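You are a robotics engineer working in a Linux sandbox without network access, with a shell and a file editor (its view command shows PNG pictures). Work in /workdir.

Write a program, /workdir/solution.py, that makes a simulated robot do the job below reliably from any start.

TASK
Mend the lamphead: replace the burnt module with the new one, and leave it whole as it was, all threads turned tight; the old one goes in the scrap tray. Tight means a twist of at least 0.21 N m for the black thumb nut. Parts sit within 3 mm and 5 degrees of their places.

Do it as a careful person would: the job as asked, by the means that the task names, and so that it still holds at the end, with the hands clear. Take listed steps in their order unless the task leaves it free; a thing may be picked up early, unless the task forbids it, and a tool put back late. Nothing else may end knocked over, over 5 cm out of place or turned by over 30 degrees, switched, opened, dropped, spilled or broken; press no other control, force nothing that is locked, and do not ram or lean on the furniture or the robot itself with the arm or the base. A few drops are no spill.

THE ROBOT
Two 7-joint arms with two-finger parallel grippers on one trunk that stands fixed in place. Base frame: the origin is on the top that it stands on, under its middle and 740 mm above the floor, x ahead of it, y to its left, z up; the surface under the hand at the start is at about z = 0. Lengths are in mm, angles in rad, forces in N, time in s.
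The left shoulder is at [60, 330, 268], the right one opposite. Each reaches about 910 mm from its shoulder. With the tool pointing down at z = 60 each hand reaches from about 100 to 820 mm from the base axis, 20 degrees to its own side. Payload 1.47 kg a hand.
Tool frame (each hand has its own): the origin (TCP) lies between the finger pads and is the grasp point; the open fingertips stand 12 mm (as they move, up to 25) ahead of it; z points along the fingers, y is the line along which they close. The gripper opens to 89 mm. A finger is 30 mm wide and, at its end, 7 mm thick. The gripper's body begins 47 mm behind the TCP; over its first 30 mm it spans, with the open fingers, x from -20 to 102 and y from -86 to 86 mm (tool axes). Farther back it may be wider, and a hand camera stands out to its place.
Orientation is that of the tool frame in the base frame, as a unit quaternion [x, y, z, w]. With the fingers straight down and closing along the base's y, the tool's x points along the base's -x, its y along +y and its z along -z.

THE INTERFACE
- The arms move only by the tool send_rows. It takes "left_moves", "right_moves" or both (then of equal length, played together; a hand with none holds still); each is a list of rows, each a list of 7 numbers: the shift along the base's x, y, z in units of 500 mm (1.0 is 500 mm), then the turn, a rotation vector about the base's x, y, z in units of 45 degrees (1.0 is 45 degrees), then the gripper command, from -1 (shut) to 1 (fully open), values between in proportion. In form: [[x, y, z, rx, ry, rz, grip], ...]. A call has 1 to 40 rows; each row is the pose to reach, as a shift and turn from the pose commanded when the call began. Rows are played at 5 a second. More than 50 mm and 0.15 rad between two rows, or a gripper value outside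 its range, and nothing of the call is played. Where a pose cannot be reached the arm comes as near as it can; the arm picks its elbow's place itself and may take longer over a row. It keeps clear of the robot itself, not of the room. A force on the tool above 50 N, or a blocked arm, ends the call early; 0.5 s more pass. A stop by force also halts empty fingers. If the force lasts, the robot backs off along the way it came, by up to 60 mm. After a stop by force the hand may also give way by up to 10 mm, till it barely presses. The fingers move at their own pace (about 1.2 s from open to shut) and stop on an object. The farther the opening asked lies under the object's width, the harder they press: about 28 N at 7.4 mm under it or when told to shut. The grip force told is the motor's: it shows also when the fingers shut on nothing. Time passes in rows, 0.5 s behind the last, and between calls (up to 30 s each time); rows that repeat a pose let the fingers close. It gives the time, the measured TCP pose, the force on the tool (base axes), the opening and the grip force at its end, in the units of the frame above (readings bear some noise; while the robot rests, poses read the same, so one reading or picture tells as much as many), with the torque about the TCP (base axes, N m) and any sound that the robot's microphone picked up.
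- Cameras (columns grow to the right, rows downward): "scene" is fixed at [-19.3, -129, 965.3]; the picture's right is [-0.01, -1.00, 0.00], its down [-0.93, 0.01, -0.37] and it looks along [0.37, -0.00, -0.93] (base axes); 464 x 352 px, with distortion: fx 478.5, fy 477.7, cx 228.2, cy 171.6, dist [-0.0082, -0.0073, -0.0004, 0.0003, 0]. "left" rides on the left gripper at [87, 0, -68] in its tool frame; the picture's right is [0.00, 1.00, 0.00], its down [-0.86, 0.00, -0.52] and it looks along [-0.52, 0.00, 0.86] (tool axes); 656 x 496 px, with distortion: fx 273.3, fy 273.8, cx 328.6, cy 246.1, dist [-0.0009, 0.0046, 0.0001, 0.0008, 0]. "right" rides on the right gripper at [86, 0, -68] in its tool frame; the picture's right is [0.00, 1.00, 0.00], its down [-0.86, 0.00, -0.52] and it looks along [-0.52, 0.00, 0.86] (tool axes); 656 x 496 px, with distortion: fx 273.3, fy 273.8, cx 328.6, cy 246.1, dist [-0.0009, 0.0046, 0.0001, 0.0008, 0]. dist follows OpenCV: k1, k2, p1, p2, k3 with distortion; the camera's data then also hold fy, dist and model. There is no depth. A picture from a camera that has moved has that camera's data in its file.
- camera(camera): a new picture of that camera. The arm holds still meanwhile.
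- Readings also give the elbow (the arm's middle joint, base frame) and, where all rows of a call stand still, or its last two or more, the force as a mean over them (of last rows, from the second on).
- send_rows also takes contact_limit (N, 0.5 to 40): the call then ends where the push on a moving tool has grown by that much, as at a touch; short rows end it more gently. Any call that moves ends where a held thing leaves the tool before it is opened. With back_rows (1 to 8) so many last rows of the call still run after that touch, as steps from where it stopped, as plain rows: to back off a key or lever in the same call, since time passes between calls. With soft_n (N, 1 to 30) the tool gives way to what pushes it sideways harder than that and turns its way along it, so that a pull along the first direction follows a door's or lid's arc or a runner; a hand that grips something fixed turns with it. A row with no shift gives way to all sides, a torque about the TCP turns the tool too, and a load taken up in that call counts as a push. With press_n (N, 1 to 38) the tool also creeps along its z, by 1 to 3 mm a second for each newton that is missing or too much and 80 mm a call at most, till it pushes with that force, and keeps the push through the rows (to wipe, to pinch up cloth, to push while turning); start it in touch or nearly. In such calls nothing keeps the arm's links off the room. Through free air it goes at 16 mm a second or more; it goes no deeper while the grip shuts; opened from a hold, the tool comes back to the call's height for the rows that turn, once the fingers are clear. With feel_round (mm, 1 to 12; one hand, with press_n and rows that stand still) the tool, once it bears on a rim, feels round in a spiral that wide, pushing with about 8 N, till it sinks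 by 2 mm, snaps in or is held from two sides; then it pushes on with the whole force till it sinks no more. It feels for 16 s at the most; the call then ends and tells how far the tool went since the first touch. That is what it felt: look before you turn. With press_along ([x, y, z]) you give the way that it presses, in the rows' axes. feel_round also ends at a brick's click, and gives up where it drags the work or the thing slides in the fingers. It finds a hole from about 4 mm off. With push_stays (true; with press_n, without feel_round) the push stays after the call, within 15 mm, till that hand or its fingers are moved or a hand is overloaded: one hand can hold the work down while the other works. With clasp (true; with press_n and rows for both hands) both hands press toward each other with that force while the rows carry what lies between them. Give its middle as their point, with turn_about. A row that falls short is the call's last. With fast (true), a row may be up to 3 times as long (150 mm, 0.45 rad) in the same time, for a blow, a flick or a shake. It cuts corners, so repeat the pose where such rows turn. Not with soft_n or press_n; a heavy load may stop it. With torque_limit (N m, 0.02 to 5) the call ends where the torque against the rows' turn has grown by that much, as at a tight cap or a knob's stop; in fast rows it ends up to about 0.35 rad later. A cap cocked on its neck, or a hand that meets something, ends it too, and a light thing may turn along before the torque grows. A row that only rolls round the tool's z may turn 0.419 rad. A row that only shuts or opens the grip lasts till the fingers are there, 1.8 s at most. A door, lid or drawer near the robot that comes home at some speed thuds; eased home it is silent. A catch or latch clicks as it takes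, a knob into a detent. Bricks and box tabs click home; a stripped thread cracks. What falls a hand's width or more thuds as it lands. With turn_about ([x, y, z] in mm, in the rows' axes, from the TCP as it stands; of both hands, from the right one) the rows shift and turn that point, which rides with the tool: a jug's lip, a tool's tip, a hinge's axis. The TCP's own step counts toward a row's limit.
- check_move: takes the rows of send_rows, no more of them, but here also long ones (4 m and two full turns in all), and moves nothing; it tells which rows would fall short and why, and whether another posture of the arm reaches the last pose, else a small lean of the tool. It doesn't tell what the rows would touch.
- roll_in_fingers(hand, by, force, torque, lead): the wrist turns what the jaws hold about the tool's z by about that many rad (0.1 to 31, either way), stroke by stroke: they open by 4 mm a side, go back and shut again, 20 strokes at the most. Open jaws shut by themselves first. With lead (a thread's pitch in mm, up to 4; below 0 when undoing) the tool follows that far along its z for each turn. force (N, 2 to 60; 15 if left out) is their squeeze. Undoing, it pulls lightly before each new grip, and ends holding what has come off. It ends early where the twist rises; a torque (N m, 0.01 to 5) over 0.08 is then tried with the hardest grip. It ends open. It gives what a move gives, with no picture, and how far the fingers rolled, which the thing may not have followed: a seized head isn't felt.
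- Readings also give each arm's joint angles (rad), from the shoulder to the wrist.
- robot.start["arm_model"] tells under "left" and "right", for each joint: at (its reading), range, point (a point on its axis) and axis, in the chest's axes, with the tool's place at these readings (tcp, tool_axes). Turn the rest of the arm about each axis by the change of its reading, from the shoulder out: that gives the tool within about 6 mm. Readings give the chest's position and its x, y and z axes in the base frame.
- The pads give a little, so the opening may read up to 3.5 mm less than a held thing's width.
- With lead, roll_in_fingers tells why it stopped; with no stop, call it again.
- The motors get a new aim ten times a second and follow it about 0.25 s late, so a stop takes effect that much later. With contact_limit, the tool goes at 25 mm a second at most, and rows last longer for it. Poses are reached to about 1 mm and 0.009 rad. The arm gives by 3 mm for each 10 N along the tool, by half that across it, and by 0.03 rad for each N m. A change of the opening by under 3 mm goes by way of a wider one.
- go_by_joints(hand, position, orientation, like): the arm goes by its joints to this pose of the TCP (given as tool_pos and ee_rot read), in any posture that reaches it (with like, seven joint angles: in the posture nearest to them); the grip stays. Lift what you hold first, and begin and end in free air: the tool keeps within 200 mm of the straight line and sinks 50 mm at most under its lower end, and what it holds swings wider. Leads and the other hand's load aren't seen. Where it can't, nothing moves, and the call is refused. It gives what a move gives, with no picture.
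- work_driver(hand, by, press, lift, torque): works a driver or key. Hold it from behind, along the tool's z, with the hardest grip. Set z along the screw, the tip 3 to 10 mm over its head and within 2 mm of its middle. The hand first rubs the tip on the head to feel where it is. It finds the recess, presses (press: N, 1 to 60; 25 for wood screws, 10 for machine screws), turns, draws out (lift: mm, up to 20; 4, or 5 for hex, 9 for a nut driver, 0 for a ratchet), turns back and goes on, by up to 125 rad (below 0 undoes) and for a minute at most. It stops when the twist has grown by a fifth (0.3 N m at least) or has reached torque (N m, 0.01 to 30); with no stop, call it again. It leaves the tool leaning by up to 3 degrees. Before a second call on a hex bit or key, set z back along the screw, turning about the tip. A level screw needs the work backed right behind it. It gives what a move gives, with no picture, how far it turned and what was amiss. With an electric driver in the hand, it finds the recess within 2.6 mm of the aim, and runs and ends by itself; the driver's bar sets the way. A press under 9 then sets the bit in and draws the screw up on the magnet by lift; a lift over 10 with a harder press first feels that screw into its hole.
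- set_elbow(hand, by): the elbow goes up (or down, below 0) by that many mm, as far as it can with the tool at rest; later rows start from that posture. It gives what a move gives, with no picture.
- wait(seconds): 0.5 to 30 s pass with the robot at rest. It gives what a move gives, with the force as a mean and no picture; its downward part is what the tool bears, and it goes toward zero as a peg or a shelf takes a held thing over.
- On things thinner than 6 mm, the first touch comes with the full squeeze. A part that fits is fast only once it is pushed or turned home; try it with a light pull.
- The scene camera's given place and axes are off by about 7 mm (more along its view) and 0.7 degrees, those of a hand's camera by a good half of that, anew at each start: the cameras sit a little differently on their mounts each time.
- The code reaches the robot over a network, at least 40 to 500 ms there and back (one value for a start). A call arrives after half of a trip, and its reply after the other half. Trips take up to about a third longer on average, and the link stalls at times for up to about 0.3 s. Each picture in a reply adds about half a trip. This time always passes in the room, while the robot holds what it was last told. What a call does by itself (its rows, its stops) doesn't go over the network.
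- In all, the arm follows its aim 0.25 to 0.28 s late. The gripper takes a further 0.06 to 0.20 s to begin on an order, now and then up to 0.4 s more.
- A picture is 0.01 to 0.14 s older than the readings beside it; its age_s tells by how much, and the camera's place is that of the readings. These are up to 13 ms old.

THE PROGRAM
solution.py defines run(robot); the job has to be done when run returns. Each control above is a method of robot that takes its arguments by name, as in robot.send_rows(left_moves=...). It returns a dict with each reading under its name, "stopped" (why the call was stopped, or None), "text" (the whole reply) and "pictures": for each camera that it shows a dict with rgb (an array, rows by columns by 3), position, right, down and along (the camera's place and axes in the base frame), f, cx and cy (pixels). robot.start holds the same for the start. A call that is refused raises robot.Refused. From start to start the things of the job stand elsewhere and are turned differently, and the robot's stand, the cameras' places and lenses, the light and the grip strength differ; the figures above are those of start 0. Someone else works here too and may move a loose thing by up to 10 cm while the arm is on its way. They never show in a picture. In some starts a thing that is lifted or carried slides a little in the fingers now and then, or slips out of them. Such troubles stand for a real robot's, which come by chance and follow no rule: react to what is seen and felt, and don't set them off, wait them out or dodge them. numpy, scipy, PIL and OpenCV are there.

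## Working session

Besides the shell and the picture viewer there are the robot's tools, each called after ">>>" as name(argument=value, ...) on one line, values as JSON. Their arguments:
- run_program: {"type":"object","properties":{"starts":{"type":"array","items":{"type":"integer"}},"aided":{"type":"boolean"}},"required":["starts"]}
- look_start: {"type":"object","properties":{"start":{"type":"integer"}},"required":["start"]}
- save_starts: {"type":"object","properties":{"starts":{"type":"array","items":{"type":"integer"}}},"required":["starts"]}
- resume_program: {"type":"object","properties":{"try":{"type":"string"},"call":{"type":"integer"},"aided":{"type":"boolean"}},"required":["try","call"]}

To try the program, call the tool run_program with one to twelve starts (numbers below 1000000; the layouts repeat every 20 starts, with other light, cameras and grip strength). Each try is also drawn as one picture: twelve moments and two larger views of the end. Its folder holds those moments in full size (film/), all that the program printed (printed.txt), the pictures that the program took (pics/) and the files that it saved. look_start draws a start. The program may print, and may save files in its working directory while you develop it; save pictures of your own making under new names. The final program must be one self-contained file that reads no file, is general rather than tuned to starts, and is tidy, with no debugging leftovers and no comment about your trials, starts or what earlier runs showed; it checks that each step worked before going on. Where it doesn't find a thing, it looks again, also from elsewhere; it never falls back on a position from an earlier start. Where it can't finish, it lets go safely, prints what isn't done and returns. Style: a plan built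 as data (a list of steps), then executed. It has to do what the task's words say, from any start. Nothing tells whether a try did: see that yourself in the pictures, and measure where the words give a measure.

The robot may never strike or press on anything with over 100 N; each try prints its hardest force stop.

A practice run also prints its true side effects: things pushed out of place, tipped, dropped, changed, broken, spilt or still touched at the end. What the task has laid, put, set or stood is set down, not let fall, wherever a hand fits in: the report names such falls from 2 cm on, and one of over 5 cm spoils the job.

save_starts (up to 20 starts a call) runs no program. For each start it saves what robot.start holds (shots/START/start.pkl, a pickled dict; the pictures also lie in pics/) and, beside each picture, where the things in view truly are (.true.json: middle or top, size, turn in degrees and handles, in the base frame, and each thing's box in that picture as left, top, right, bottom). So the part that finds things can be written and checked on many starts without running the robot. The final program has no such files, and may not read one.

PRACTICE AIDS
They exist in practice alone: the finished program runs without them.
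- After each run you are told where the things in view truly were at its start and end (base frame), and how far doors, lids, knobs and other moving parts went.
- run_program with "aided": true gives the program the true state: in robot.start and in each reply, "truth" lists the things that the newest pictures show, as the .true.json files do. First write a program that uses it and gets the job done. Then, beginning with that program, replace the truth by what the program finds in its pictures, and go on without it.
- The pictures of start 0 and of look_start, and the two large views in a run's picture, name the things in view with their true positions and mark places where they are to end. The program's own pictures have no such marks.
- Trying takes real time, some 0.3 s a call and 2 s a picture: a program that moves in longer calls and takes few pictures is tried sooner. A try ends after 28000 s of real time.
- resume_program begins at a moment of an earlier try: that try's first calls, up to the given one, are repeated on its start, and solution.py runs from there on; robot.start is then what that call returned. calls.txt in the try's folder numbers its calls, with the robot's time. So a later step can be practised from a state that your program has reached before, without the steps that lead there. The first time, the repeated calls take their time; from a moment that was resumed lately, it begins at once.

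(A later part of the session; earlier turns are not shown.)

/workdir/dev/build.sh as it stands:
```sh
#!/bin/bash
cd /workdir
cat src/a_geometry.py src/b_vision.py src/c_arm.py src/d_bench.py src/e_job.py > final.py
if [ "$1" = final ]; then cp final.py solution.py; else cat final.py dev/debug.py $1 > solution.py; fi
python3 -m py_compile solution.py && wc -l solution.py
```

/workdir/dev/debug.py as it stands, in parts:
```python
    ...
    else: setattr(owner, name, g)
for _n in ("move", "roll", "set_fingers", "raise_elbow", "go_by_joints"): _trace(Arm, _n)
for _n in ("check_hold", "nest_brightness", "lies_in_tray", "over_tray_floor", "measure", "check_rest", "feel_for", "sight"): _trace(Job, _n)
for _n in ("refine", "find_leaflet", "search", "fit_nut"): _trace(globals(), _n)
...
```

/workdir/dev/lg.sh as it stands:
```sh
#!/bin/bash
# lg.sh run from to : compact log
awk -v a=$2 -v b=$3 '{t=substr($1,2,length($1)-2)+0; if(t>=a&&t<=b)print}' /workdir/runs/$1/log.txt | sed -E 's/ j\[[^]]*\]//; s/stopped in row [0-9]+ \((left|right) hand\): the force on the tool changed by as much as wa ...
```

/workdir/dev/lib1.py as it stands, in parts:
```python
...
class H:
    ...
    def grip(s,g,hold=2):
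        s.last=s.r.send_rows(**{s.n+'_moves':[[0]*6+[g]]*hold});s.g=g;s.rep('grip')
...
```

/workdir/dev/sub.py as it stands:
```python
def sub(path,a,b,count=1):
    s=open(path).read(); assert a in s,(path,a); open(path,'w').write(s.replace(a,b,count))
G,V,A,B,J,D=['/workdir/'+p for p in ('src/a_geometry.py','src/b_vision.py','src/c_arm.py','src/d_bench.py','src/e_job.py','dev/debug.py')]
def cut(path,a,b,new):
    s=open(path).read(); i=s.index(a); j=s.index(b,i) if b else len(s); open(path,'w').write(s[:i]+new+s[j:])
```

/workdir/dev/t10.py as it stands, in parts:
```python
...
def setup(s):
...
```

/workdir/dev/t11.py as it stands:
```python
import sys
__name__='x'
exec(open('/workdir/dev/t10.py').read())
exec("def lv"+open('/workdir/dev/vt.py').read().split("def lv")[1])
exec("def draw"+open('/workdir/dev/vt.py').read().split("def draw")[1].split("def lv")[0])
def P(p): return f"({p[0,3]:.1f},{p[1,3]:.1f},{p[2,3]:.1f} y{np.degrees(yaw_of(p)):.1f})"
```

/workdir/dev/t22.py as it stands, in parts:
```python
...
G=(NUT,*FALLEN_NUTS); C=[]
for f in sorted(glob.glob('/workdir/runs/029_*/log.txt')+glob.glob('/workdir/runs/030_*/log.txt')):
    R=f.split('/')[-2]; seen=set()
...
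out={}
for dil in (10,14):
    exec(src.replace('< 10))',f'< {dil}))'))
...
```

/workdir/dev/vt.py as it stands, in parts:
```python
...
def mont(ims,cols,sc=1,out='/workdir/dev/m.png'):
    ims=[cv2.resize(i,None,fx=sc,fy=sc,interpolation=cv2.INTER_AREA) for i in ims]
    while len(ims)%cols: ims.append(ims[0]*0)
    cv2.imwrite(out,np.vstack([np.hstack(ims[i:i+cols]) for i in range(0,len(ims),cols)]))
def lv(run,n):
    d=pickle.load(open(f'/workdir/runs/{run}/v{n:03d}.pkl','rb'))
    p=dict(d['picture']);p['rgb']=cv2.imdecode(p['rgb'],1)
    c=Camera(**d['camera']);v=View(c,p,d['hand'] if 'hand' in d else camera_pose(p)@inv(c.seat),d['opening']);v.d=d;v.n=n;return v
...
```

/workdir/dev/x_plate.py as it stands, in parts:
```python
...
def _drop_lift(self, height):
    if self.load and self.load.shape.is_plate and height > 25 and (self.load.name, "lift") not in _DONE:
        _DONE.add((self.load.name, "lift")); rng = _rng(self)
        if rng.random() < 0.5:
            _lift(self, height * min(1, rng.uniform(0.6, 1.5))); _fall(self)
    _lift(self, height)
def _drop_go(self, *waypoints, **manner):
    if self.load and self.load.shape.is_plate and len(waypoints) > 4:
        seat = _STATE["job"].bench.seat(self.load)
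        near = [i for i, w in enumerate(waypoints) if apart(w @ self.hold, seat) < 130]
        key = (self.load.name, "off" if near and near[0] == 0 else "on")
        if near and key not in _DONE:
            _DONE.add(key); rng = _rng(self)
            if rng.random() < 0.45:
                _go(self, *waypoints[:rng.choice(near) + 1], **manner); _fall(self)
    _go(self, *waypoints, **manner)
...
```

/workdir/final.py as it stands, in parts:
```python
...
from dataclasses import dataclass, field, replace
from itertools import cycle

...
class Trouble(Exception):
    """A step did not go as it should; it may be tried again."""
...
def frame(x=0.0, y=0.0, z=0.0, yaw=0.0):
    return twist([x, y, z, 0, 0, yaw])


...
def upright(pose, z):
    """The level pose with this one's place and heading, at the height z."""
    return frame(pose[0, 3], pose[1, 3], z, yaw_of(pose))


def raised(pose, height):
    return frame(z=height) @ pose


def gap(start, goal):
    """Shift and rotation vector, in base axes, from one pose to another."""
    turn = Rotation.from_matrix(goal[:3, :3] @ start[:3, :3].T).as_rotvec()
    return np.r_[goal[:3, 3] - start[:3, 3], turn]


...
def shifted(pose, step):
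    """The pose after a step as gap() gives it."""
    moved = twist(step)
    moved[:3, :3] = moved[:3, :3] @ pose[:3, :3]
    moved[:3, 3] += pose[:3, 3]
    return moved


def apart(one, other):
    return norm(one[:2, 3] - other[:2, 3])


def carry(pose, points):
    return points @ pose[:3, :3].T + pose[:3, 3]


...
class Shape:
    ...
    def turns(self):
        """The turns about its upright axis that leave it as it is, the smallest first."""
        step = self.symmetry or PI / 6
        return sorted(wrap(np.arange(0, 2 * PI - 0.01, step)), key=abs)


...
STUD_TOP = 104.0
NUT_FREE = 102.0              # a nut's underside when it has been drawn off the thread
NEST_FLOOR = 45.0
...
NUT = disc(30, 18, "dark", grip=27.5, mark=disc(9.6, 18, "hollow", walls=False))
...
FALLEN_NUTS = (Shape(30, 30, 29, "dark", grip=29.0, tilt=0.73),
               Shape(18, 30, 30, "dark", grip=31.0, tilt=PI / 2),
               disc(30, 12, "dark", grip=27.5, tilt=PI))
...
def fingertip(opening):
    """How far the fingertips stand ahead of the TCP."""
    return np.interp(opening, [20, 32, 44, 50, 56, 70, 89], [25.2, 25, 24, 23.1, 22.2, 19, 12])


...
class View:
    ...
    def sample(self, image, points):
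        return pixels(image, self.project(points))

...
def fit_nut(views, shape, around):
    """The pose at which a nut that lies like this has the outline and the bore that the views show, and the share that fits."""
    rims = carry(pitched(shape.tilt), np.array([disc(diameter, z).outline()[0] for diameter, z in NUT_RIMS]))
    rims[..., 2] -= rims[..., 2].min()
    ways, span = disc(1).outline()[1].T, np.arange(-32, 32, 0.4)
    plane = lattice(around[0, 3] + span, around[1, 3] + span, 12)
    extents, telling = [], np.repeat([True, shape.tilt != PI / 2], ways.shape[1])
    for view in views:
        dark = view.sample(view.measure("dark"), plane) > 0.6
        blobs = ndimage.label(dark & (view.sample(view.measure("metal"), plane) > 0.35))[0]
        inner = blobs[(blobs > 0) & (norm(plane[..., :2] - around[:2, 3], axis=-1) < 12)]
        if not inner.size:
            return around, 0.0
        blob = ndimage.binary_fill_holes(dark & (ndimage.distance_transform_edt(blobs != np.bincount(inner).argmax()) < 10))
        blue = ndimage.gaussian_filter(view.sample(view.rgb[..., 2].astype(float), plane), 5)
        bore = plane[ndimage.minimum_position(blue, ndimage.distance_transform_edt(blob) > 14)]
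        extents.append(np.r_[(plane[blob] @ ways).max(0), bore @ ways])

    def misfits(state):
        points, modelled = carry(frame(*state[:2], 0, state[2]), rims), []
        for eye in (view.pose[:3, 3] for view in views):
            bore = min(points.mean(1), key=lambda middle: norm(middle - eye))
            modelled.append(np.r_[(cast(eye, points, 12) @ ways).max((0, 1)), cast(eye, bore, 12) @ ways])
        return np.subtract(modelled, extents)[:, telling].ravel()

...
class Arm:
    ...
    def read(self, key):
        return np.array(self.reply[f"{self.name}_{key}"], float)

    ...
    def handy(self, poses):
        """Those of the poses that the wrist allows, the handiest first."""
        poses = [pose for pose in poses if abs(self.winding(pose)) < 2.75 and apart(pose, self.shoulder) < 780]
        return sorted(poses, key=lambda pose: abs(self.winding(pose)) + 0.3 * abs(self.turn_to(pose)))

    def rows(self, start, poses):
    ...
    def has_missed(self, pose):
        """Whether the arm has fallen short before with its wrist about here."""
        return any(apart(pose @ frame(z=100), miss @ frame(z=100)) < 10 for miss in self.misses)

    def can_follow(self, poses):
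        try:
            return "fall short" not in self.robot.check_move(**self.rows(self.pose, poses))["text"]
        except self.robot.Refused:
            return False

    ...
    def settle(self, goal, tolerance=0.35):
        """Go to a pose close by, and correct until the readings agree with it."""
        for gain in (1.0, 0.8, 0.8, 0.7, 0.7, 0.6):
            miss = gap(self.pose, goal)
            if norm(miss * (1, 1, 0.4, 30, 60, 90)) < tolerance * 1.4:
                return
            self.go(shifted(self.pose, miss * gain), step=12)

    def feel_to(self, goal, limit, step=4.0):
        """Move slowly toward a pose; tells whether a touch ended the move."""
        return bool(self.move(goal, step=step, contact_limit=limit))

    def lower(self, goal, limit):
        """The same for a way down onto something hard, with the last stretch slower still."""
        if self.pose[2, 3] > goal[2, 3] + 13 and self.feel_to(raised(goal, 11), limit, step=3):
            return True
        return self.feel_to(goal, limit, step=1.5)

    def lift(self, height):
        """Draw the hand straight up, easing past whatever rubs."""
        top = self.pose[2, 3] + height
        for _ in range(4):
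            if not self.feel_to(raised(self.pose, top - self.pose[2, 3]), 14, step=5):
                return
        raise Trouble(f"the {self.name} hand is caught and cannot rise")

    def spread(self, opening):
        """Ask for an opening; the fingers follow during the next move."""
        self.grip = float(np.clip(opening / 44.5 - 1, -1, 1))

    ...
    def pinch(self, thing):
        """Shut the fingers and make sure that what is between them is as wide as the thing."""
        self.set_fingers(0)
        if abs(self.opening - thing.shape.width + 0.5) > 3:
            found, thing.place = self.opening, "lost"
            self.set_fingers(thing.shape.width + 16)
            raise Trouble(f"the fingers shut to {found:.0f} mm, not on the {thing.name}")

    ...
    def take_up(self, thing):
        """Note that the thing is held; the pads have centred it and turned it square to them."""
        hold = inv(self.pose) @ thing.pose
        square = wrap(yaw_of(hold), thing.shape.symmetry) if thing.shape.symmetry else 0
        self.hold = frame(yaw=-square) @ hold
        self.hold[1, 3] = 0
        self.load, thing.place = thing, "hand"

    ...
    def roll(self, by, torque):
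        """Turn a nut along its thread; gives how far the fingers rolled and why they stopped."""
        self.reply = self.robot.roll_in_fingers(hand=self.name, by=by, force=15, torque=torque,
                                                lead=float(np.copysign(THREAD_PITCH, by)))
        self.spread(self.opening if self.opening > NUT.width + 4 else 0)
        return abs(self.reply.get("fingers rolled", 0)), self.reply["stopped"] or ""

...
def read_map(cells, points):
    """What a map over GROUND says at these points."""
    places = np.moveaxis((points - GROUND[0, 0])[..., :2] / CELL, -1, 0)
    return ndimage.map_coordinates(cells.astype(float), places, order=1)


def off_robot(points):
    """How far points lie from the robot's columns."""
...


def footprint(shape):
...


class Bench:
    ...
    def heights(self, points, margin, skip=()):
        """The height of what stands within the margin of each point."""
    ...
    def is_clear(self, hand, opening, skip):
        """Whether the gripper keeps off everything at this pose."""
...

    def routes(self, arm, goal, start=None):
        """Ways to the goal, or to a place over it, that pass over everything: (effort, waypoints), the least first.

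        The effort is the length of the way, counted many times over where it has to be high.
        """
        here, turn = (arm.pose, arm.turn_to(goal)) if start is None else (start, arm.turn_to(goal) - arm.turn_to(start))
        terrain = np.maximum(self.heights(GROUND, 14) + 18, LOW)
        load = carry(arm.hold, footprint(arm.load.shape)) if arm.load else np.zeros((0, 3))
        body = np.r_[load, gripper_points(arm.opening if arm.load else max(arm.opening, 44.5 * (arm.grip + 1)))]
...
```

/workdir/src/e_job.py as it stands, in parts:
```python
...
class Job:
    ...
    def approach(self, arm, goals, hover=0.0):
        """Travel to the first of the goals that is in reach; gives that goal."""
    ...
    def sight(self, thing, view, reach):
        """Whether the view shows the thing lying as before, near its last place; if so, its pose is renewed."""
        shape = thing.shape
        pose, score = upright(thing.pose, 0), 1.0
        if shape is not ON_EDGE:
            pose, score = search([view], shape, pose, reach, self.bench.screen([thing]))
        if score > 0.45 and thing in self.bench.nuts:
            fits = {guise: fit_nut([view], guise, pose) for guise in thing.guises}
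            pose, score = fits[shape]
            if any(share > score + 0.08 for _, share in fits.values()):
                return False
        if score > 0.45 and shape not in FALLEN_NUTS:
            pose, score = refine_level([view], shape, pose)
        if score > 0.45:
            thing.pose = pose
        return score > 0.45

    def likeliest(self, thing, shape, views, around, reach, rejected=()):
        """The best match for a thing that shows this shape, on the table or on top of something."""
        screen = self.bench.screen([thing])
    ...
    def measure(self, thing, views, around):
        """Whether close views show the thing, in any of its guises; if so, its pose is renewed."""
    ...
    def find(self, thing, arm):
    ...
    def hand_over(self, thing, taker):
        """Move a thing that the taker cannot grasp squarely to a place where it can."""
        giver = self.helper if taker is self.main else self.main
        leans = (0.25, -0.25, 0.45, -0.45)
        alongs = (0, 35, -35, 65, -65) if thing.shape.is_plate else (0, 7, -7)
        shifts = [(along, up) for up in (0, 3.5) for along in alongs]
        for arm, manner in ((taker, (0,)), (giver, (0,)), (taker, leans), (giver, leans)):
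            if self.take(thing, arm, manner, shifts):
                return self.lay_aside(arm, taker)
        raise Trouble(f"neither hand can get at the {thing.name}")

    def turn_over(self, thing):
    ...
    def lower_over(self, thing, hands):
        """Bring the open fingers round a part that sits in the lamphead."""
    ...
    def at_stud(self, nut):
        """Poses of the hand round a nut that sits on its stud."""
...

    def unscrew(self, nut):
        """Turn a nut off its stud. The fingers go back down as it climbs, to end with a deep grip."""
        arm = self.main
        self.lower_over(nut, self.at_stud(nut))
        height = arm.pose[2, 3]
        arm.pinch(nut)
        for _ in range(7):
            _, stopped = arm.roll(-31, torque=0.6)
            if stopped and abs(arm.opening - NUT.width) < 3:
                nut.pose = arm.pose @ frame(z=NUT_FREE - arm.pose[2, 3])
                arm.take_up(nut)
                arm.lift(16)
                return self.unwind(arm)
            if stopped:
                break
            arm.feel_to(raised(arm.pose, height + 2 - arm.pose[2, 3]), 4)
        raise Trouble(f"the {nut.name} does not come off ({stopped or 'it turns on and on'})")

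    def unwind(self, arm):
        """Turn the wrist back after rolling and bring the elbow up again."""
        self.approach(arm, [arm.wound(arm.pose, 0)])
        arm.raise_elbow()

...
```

```bash
cd /workdir; dev/lg.sh 030_start6 440 520 170 | grep -vE 'no way|search|raise_el' | awk '/fit_nut/{printf "%s ", $NF; next} {print}' | cut -c1-200 | head -50; echo; grep -B12 Traceback runs/030_start10/log.txt | cut -c1-220
```

```text
[440] move (264.7,-656.6,39.7 y152.1 l0.1,59.9) -> None  @(264.7,-656.7,38.4 y152.1 l0.1,59.9) op29.2 F[0, -0.1, -0.4]
[445] move (330.6,-566.1,66.2 y150.0 l0,-30.0) -> None  @(331,-566.2,67.4 y150.0 l-0.3,-29.8) op29.2 F[-0.8, 0.8, -0.5]
[449] move (330.6,-566.1,37.2 y150.0 l0,-30.0) -> None  @(329.9,-566.7,37.4 y149.9 l0.3,-30.0) op29.2 F[-1.4, -1, 0.2]
[451] move (330.6,-566.1,26.2 y150.0 l0,-30.0) -> TOUCH  @(331.3,-565.8,29.3 y150.0 l-0.3,-29.8) op29.2 F[0.5, 0, 1.3]
[453] set_fingers 44 -> None  @(331.3,-565.8,29.2 y150.0 l-0.3,-29.8) op44.5 F[1, -0.1, 0.4]
[454] move (331.3,-565.8,81.2 y150.0 l-0.3,-29.8) -> None  @(330.8,-563.7,80.9 y150.0 l-0.3,-29.8) op44.5 F[-0.3, -0.3, 0]
[454] look 25 (330.8,-563.7,80.9 y150.0 l-0.3,-29.8) nut[320, -559, 9]y105.0t180
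0.60] 0.59] 0.52] 0.53] [454] refine [view25] dark (331.2,-564.6,0.0 y-163.1) . 10 False -> [(330.5,-564.6,-0.0 y-163.1) 0.50] 
[454] sight . first nut view25 60 -> True (330.5,-564.6,0.0 y-163.1)dark tilt0.0
[454] ##### after second table 0.0 (330.5,-564.6,0.0 y-163.1)
[454] ===== right
[458] move (330.5,-564.6,69.5 y136.9) -> None  @(330.8,-566.2,69.6 y136.9 l0.1,0.0) op52.4 F[-0.1, 0.2, 0.1]
[458] look 26 (330.8,-566.2,69.6 y136.9 l0.1,0.0) nut[320, -559, 9]y105.0t180
0.57] 0.69] 0.66] 0.86] [458] sight . first nut view26 110 -> False (330.5,-564.6,0.0 y-163.1)dark tilt0.0
[463] move (306.5,-571.7,170.0 y-163.6) -> None  @(306.2,-571.9,169.6 y-163.6) op89.0 F[0.3, 0, 0.8]
[463] look 27 (306.2,-571.9,169.6 y-163.6) nut[320, -559, 9]y105.0t180
[466] move (309.5,-578.7,150.0 y-123.5) -> None  @(309.6,-578.5,149.7 y-123.7 l-0.1,-0.2) op89.0 F[-0.3, 0, -0.3]
[466] look 28 (309.6,-578.5,149.7 y-123.7 l-0.1,-0.2) nut[320, -559, 9]y105.0t180
[473] move (304.4,-541.5,150.0 y139.1) -> None  @(304.6,-542.3,150.4 y139.1 l0.1,0.1) op89.0 F[-0.1, -0.2, -0.8]
[473] look 29 (304.6,-542.3,150.4 y139.1 l0.1,0.1) nut[320, -559, 9]y105.0t180
[478] move (319.3,-533.2,150.0 y99.0) -> None  @(318.5,-532.9,150.2 y99.3 l0.1,0.1) op89.0 F[-0.4, -0.2, 0.4]
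[478] look 30 (318.5,-532.9,150.2 y99.3 l0.1,0.1) nut[320, -559, 9]y105.0t180
0.62] 0.56] 0.41] 0.86] [478] measure . first nut [view28 view29 view30] (323.3,-557.8,0.0 y-163.1) -> True (320.4,-559.4,0.0 y-123.7)dark tilt3.1
[478] !!!!! the first nut does not keep its place
[478] ===== free the hands
[478] ===== right
[488] move (312,-572,69.2 y-123.7 l-0,60.0) -> None  @(312.6,-572,69.0 y-124.1 l-0.2,59.9) op51.8 F[-0.3, 0.1, 1.1]
[490] move (312,-572,49.2 y-123.7 l-0,60.0) -> None  @(312.4,-571.4,50.2 y-123.6 l-0.1,60.0) op51.8 F[-0.3, 0, -0.1]
[492] move (312,-572,27.2 y-123.7 l-0,60.0) -> None  @(311.5,-572.6,26.1 y-123.7 l-0.2,59.9) op51.8 F[0.2, -0.3, 0]
[494] set_fingers 0 -> None  @(311.6,-572.7,26.2 y-123.6 l-0.1,59.8) op29.1 F[0.5, 0.1, -0.7]
[496] move (311.6,-572.7,38.2 y-123.6 l-0.1,59.8) -> None  @(311.1,-572.4,37.9 y-123.6 l-0.1,59.8) op29.1 F[0.2, 0.6, -0.4]
[516] move (129.4,-638.4,66.2 y60.0 l0,-30.0) -> None  @(129.2,-638.8,66.0 y59.8 l0.3,-30.1) op29.1 F[-0.7, -0.2, 0.1]
[520] move (129.4,-638.4,37.2 y60.0 l-0,-30.0) -> None  @(130.5,-638.4,37.9 y60.3 l0.2,-30.0) op29.1 F[-0.7, 0.2, 0.1]

[1010] move right (250.6,-95.9,100.7 y90.0 l-0.1,-0.1) -> None  @(250.7,-95.7,101.3 y90.0 l-0.1,-0.1) op64.1 F[0.0, -0.3, 0.5] j[0.6, -0.4, 0.3, 2.8, 0.1, 0.7, 2.3]
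[1010] ===== put the hood back
[1018] move right (375.0,-339.3,180.0 y178.3 l0.0,0.0) -> None  @(374.7,-339.3,179.4 y178.2 l0.0,0.0) op64.1 F[-0.7, -0.1, 0.2] j[0.5, -0.5, -0.5, 2.6, -0.3, 1.0, 0.2]
[1018] look right 50 (374.7,-339.3,179.4 y178.2 l0.0,0.0)
[1018] search [view50] dark (471.6,-380.7,0.0 y-67.5 l0.0,0.0) 110 . -> [(472.4,-382.0,0.0 y-67.5 l0.0,0.0) 0.86] 
[1018] fit_nut [view50] dark (472.4,-382.0,0.0 y-67.5 l0.0,0.0) -> [(472.9,-379.7,0.0 y56.3 l0.0,0.0) 0.75] 
[1018] fit_nut [view50] dark0.7 (472.4,-382.0,0.0 y-67.5 l0.0,0.0) -> [(472.5,-382.9,0.0 y82.2 l0.0,0.0) 0.63] 
[1018] fit_nut [view50] dark1.6 (472.4,-382.0,0.0 y-67.5 l0.0,0.0) -> [(471.6,-379.6,0.0 y-49.8 l0.0,0.0) 0.52] 
[1018] fit_nut [view50] dark3.1 (472.4,-382.0,0.0 y-67.5 l0.0,0.0) -> [(473.0,-379.7,0.0 y-67.5 l0.0,0.0) 0.68] 
[1018] refine [view50] dark (472.9,-379.7,0.0 y56.3 l0.0,0.0) . 10 False -> [(471.6,-378.0,-0.0 y56.3 l0.0,-0.0) 0.72] 
[1018] sight . first nut view50 110 -> True (471.6,-378.0,0.0 y56.3 l0.0,0.0)dark tilt0.0
[1018] search [view50] dark (331.2,-300.6,0.0 y106.9 l0.0,0.0) 110 . -> [(334.0,-301.8,0.0 y106.9 l0.0,0.0) 0.73] 
[1018] Traceback (most recent call last):
```

```bash
cd /workdir; cat > /tmp/v.py <<'EOF'
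exec(open('/workdir/dev/t11.py').read())
a=lv('030_start10',50); b=lv('030_start2',74); c=lv('030_start2',73)
g=lambda v:np.clip((v.rgb[...,::-1]/255.)**0.7*255,0,255).astype(np.uint8)
mont([g(a),g(b)],2)
EOF
python3 /tmp/v.py
```

```text
(no output)
```

View /workdir/dev/m.png

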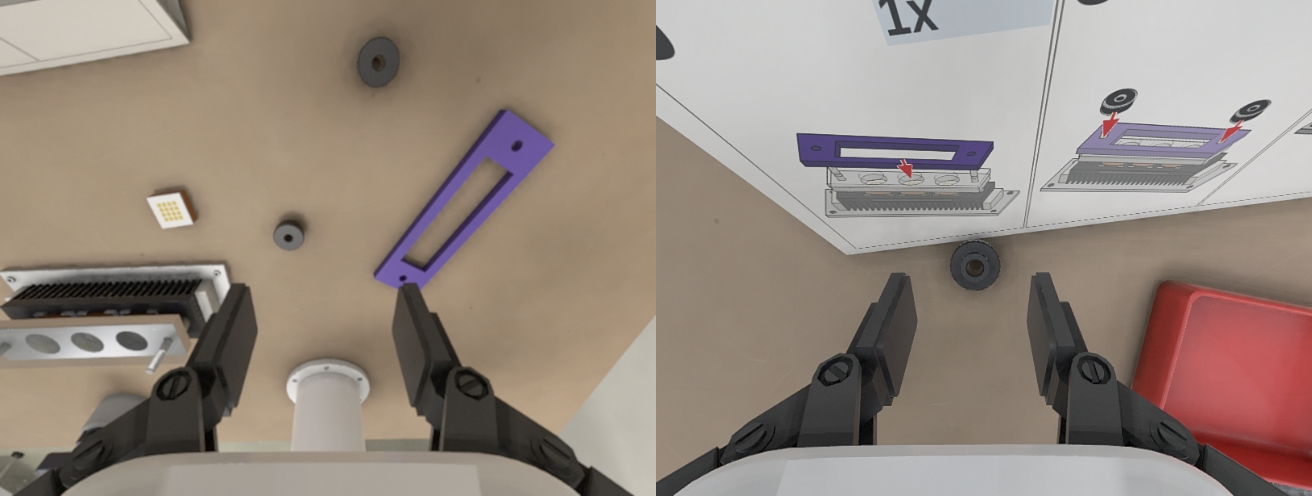

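```bash
cd /workdir; cat > /tmp/e6.py <<'EOF'
exec(open('/workdir/dev/sub.py').read())
cut(V,'        dark = view.sample(view.measure("dark"), plane) > 0.6','        extents.append','''        dark, bluish = (view.sample(view.measure(name), plane) for name in ("dark", "metal"))
        blobs = ndimage.label((dark > 0.48) & (bluish > 0.35))[0]
        inner = blobs[(blobs > 0) & (norm(plane[..., :2] - around[:2, 3], axis=-1) < 12)]
        if not inner.size:
            return around, 0.0
        top = blobs == np.bincount(inner).argmax()
        blob = ndimage.binary_fill_holes(top | (dark > 0.6) & (ndimage.distance_transform_edt(~top) < 10))
        depth = ndimage.distance_transform_edt(blob)
        blue = ndimage.gaussian_filter(view.sample(view.rgb[..., 2].astype(float), plane), 5)
        bore = plane[ndimage.minimum_position(blue, depth >= min(14, depth.max()))]
''')
cut(J,'        if score > 0.45 and thing in self.bench.nuts:','        if score > 0.45:\n            thing.pose','''        if score > 0.45:
            pose, score = (fit_nut if shape in FALLEN_NUTS else refine_level)([view], shape, pose)
        if score > 0.45 and shape is NUT:
            standing, *fallen = (fit_nut([view], guise, pose)[1] for guise in thing.guises)
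            score *= max(fallen) < max(standing + 0.08, 0.72)
''')
cut(J,'    def unscrew','    def unwind','''    def unscrew(self, nut):
        """Turn a nut off its stud. The fingers go back down as it climbs, to end with a deep grip."""
        arm = self.main
        self.lower_over(nut, self.at_stud(nut))
        height = arm.pose[2, 3]
        arm.pinch(nut)
        for _ in range(7):
            _, stopped = arm.roll(-31, torque=0.6)
            if stopped:
                break
            arm.feel_to(raised(arm.pose, height + 2 - arm.pose[2, 3]), 4)
        if abs(arm.opening - NUT.width) > 3:      # a nut that is off its thread can bind on the stud's tip
            arm.pinch(nut)
            if arm.feel_to(raised(arm.pose, NUT_FREE - NUT_LOOSE), 6, step=1.5):
                raise Trouble(f"the {nut.name} does not come off ({stopped or 'it turns on and on'})")
        nut.pose = arm.pose @ frame(z=NUT_FREE - arm.pose[2, 3])
        arm.take_up(nut)
        arm.lift(16)
        self.unwind(arm)

''')
sub(G,'''NUT_FREE = 102.0              # a nut's underside when it has been drawn off the thread''','''NUT_LOOSE = 97.0              # a nut's underside at the end of the thread
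NUT_FREE = 102.0              # and when it has been drawn off''')
# dragging
sub(B,'''    def routes(self''','''    def drags(self, arm, thing, opening):
        """Poses of the hand on top of a hemmed-in thing, and where to drag it so that it can be grasped: the best first."""
        shape, rated = thing.shape, []
        lying = upright(thing.pose, 0)
        top = self.heights(lying[None, :3, 3], 0.1, set(self.things.values()) - {thing})[0]
        hands = arm.handy([lying @ frame(z=top + fingertip(opening), yaw=turn + PI / 2) for turn in shape.turns()])
        hands = [hand for hand in hands if self.is_clear(hand, opening, [thing]) and not arm.has_missed(hand)]
        outline = carry(lying, footprint(shape))
        for distance, bearing in product((50, 90, 140, 200), np.arange(16) * PI / 8):
            way = [frame(step * np.cos(bearing), step * np.sin(bearing), 0) for step in np.arange(0, distance + 1, 10)]
            swept = np.array([carry(shift, outline) for shift in way])
            rubs = ((self.heights(swept, 2, [thing, *self.nuts]) > 0) | (read_map(self.bare, swept) < 0.5)).sum(1)
            grasps = [way[-1] @ lying @ frame(z=shape.grip, yaw=turn) for turn in shape.turns()]
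            if rubs[-1] or rubs.max() > rubs[0] or off_robot(swept[-1]).min() < 20:
                continue
            if any(self.is_clear(grasp, shape.width + 40, [thing]) for grasp in arm.handy(grasps)):
                rated += [(distance + rubs.sum(), hand, way[-1]) for hand in hands
                          if all(self.is_clear(shift @ hand, opening, [thing]) for shift in way)]
        return [(hand, shift) for _, hand, shift in sorted(rated, key=lambda rating: rating[0])]

    def routes(self''')
sub(G,'from itertools import cycle','from itertools import cycle, product')
sub(J,'''        raise Trouble(f"neither hand can get at the {thing.name}")
''','''        if not any(self.drag(thing, arm) for arm in (taker, giver)):
            raise Trouble(f"neither hand can get at the {thing.name}")

    def drag(self, thing, arm):
        """Press the fingertips on a thing that lies too close to something and drag it clear; False if this hand cannot."""
        opening = 34 * thing.shape.is_plate
        arm.spread(opening)
        for hand, shift in self.bench.drags(arm, thing, opening)[:6]:
            if self.approach(arm, [hand], 20) is not None and arm.can_follow([hand, shift @ hand]):
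                arm.settle(raised(hand, 20), 0.7)
                thing.place = "lost"
                if arm.lower(raised(hand, -8), 3):
                    thing.pose = shift @ thing.pose
                    arm.slide(shift @ arm.pose)
                arm.lift(25)
                self.find(thing, arm)
                return True
        return False
''')
sub(A,'''    def lift(self, height):''','''    def slide(self, goal):
        """Go to a pose with the fingertips pressed lightly on what is under them."""
        start, count = self.pose, int(apart(self.pose, goal) / 6) + 1
        poses = [start] * 4 + [shifted(start, gap(start, goal) * (i + 1) / count) for i in range(count)]
        self.reply = self.robot.send_rows(**self.rows(start, poses), press_n=6)

    def lift(self, height):''')
sub(D,'"raise_elbow", "go_by_joints")','"raise_elbow", "go_by_joints", "slide")')
sub(D,'"feel_for", "sight")','"feel_for", "sight", "drag")')
EOF
python3 /tmp/e6.py; dev/build.sh; sed -i "s/for dil in (10,14)/for dil in (10,)/; s#glob.glob('/workdir/runs/029_\*/log.txt')+##" dev/t22.py; sed -i 's/^for i,(R,vs,p,k) in enumerate(C): print.*/for i,(R,vs,p,k) in enumerate(C):\n    if len(vs)>1 and k or "XX" in out[i][0]: print(R[9:],vs[0].n,len(vs),f"l{np.degrees(norm(lean_of(vs[0].hand))):.0f}",out[i][0],end=";")/' dev/t22.py; python3 dev/t22.py; python3 dev/t19.py | grep -v 'upright hole' | cut -c1-60,200-900
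```

```text
1759 solution.py
2 22 3 l0  .30  .30 *.83  .21   ;2 25 1 l30  .57  .72  .53 *.41 XX;2 27 3 l0  .64  .58  .46 *.84   ;2 31 3 l0  .30  .31 *.84  .21   ;2 41 3 l0  .56  .52  .37 *.63   ;2 45 3 l0  .30  .30 *.82  .21   ;2 56 3 l0  .49  .45  .24 *.57   ;2 59 1 l26  .69  .61  .43 *.58 XX;2 64 1 l26  .73  .62  .39 *.58 XX;2 84 1 l25  .70  .59  .38 *.58 XX;2 104 1 l0  .54  .59  .27 *.54 XX;5 22 3 l0  .38  .45 *.78  .33   ;5 27 3 l0  .24  .46 *.77  .39   ;5 51 3 l0  .56  .45  .37 *.77   ;5 55 3 l0  .24  .37 *.77  .19   ;5 67 3 l0  .55 *.80  .55  .55   ;6 22 3 l0  .32  .28 *.69  .24   ;6 25 1 l30  .60  .59  .52 *.53 XX;6 28 3 l0  .61  .57  .42 *.85   ;6 32 3 l0  .25  .40 *.66  .22   ;6 42 3 l0  .60  .48  .37 *.83   ;6 46 3 l0  .30  .29 *.70  .21   ;6 57 3 l0  .55  .47  .37 *.79   ;6 61 3 l0  .25  .30 *.74  .20   ;6 71 3 l0  .57  .45  .35 *.80   ;6 75 3 l0  .25  .35 *.71  .19   ;027_start46 0.60 *0.78 0.54 0.58 (405.0,-405.8,0.0 y9.0) 0.5
027_start46 0.56 *0.79 0.54 0.54 (405.1,-405.8,0.0 y7.3) 0.5
027_start46 0.61 *0.81 0.56 0.59 (417.3,-529.9,0.0 y4.9) 0.5
027_start46 *0.78 0.48 0.51 0.61 (413.9,-534.1,0.0 y101.2) 0
021_start5 0.53 0.50 0.38 *0.81 (225.6,-446.3,0.0 y11.2) 0.7
021_start5 0.58 *0.81 0.63 0.59 (308.9,-349.8,0.0 y-90.7) 0.
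021_start3 0.58 0.54 0.29 *0.70 (231.5,50.6,0.0 y168.8) 0.4s
20 .92 .64 .73 .60 d0.0; 22 .91 .64 .70 .59 d0.2; 23 .93 .66 32 .95 .67 .62 .60 d0.3; 39 .93 .66 .63 .60 d0.1; 21 .91 .65 .71 .59 d0.2; 24 .92 .65 .65 .60 d0.1; 30 .89 .65 .71 .61 d0.0; 31 .94 .64 .67 .60 d0.1; 33 .92 .66 .71 .61 d0.2; 34 .86 .65 .75 .60 d0.1; 35 .92 .65 .74 .60 d0.1; 36 .91 .67 .70 .61 d0.1; 37 .91 .67 .65 .61 d0.1; 38 .88 .65 .78 .60 d0.2; 42 .92 .66 .67 .62 d0.1; 43 .94 .64 .71 .59 d0.2; 
```

```bash
cd /workdir; cat > /tmp/e7.py <<'EOF'
exec(open('/workdir/dev/sub.py').read())
cut(B,'        top = self.heights(lying[None','        hands = [hand for hand in hands if self.is_clear(hand, opening, [thing]) and not','''        height = (thing.pose @ frame(z=shape.height))[2, 3] + fingertip(opening)
        hands = arm.handy([lying @ frame(0, aside, height, turn + PI / 2)
                           for aside in ((-10, 10) if shape.is_plate else (0,)) for turn in shape.turns()[:4]])
''')
s=open('/workdir/dev/x_plate.py').read()
s=s.replace('rng.random() < 0.5','rng.random() < 0.15').replace('rng.random() < 0.45','rng.random() < 0.5').replace('rng.choice(near)','rng.choice([i for i in near if apart(waypoints[i] @ self.hold, seat) > 25] or near)')
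open('/workdir/dev/x_plate.py','w').write(s)
EOF
python3 /tmp/e7.py; dev/build.sh dev/x_plate.py
cat > dev/t23.py <<'EOF'
exec(open('/workdir/dev/t11.py').read())
def L(x,y,z,yaw): return frame(x,y,z,np.radians(yaw))
for s,name,pose in ((8,'hood',L(290,-253,0,-103)),(1,'reflector',L(298,-197,0,-86)),(1,'lens plate',L(89,-83,0,-108)),(16,'hood',L(328,-2,0,-89)),(3,'reflector',L(462,134,12,-84)),(2,'first nut',L(468,185,0,0))):
    if s not in B: print(s,'no map'); continue
    j,b,a=setup(s); t=b.things[name]; t.place='table'; t.pose=pose
    for arm in j.arms:
        t0=time.time(); d=b.drags(arm,t,34*t.shape.is_plate)
        print(s,name,arm.name,len(d),[(P(h),sh[:2,3].round().tolist()) for h,sh in d[:2]],f'{time.time()-t0:.1f}s')
EOF
python3 dev/t23.py
```

```text
1787 solution.py
8 hood left 22 [('(299.7,-255.2,35.8 y167.0)', [50.0, 0.0]), ('(280.3,-250.8,35.8 y167.0)', [50.0, 0.0])] 0.3s
8 hood right 26 [('(299.7,-255.2,35.8 y167.0)', [50.0, 0.0]), ('(280.3,-250.8,35.8 y167.0)', [50.0, 0.0])] 0.4s
1 reflector left 2 [('(288.0,-197.7,36.8 y4.0)', [-54.0, -129.0]), ('(288.0,-197.7,36.8 y4.0)', [-77.0, -185.0])] 0.1s
1 reflector right 2 [('(288.0,-197.7,36.8 y4.0)', [-54.0, -129.0]), ('(288.0,-197.7,36.8 y4.0)', [-77.0, -185.0])] 0.2s
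1 lens plate left 0 [] 0.1s
1 lens plate right 0 [] 0.1s
16 no map
3 reflector left 9 [('(452.1,133.0,48.8 y6.0)', [-34.0, 83.0]), ('(471.9,135.0,48.8 y6.0)', [-34.0, 83.0])] 0.3s
3 reflector right 9 [('(452.1,133.0,48.8 y6.0)', [-34.0, 83.0]), ('(471.9,135.0,48.8 y6.0)', [-34.0, 83.0])] 0.3s
2 first nut left 0 [] 0.3s
2 first nut right 0 [] 0.2s
```

```bash
cd /workdir; cat > /tmp/e8.py <<'EOF'
exec(open('/workdir/dev/sub.py').read())
cut(B,'        hands = arm.handy([lying @ frame(0, aside','        outline = carry','''        hands = [lying @ frame(z=height, yaw=turn + PI / 2) @ frame(aside) for turn in shape.turns() for aside in (-10, 10)]
        hands = [hand for hand in arm.handy(hands) if self.is_clear(hand, opening, [thing]) and not arm.has_missed(hand)][:4]
''')
EOF
python3 /tmp/e8.py; dev/build.sh dev/x_plate.py; python3 dev/t23.py | cut -c1-120
```

```text
1786 solution.py
8 hood left 22 [('(299.7,-255.2,35.8 y167.0)', [50.0, 0.0]), ('(280.3,-250.8,35.8 y167.0)', [50.0, 0.0])] 0.5s
8 hood right 26 [('(299.7,-255.2,35.8 y167.0)', [50.0, 0.0]), ('(280.3,-250.8,35.8 y167.0)', [50.0, 0.0])] 0.6s
1 reflector left 2 [('(288.0,-197.7,36.8 y4.0)', [-54.0, -129.0]), ('(288.0,-197.7,36.8 y4.0)', [-77.0, -185.0])] 0.2s
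1 reflector right 2 [('(288.0,-197.7,36.8 y4.0)', [-54.0, -129.0]), ('(288.0,-197.7,36.8 y4.0)', [-77.0, -185.0])] 0.2s
1 lens plate left 0 [] 0.1s
1 lens plate right 0 [] 0.1s
16 no map
3 reflector left 9 [('(452.1,133.0,48.8 y6.0)', [-34.0, 83.0]), ('(471.9,135.0,48.8 y6.0)', [-34.0, 83.0])] 0.4s
3 reflector right 9 [('(452.1,133.0,48.8 y6.0)', [-34.0, 83.0]), ('(471.9,135.0,48.8 y6.0)', [-34.0, 83.0])] 0.4s
2 first nut left 17 [('(459.3,180.0,43.2 y30.0)', [-19.0, 46.0]), ('(459.3,180.0,43.2 y30.0)', [-35.0, 35.0])] 0.7s
2 first nut right 38 [('(459.3,190.0,43.2 y-30.0)', [0.0, 50.0]), ('(458.0,185.0,43.2 y0.0)', [0.0, 50.0])] 0.6s
```

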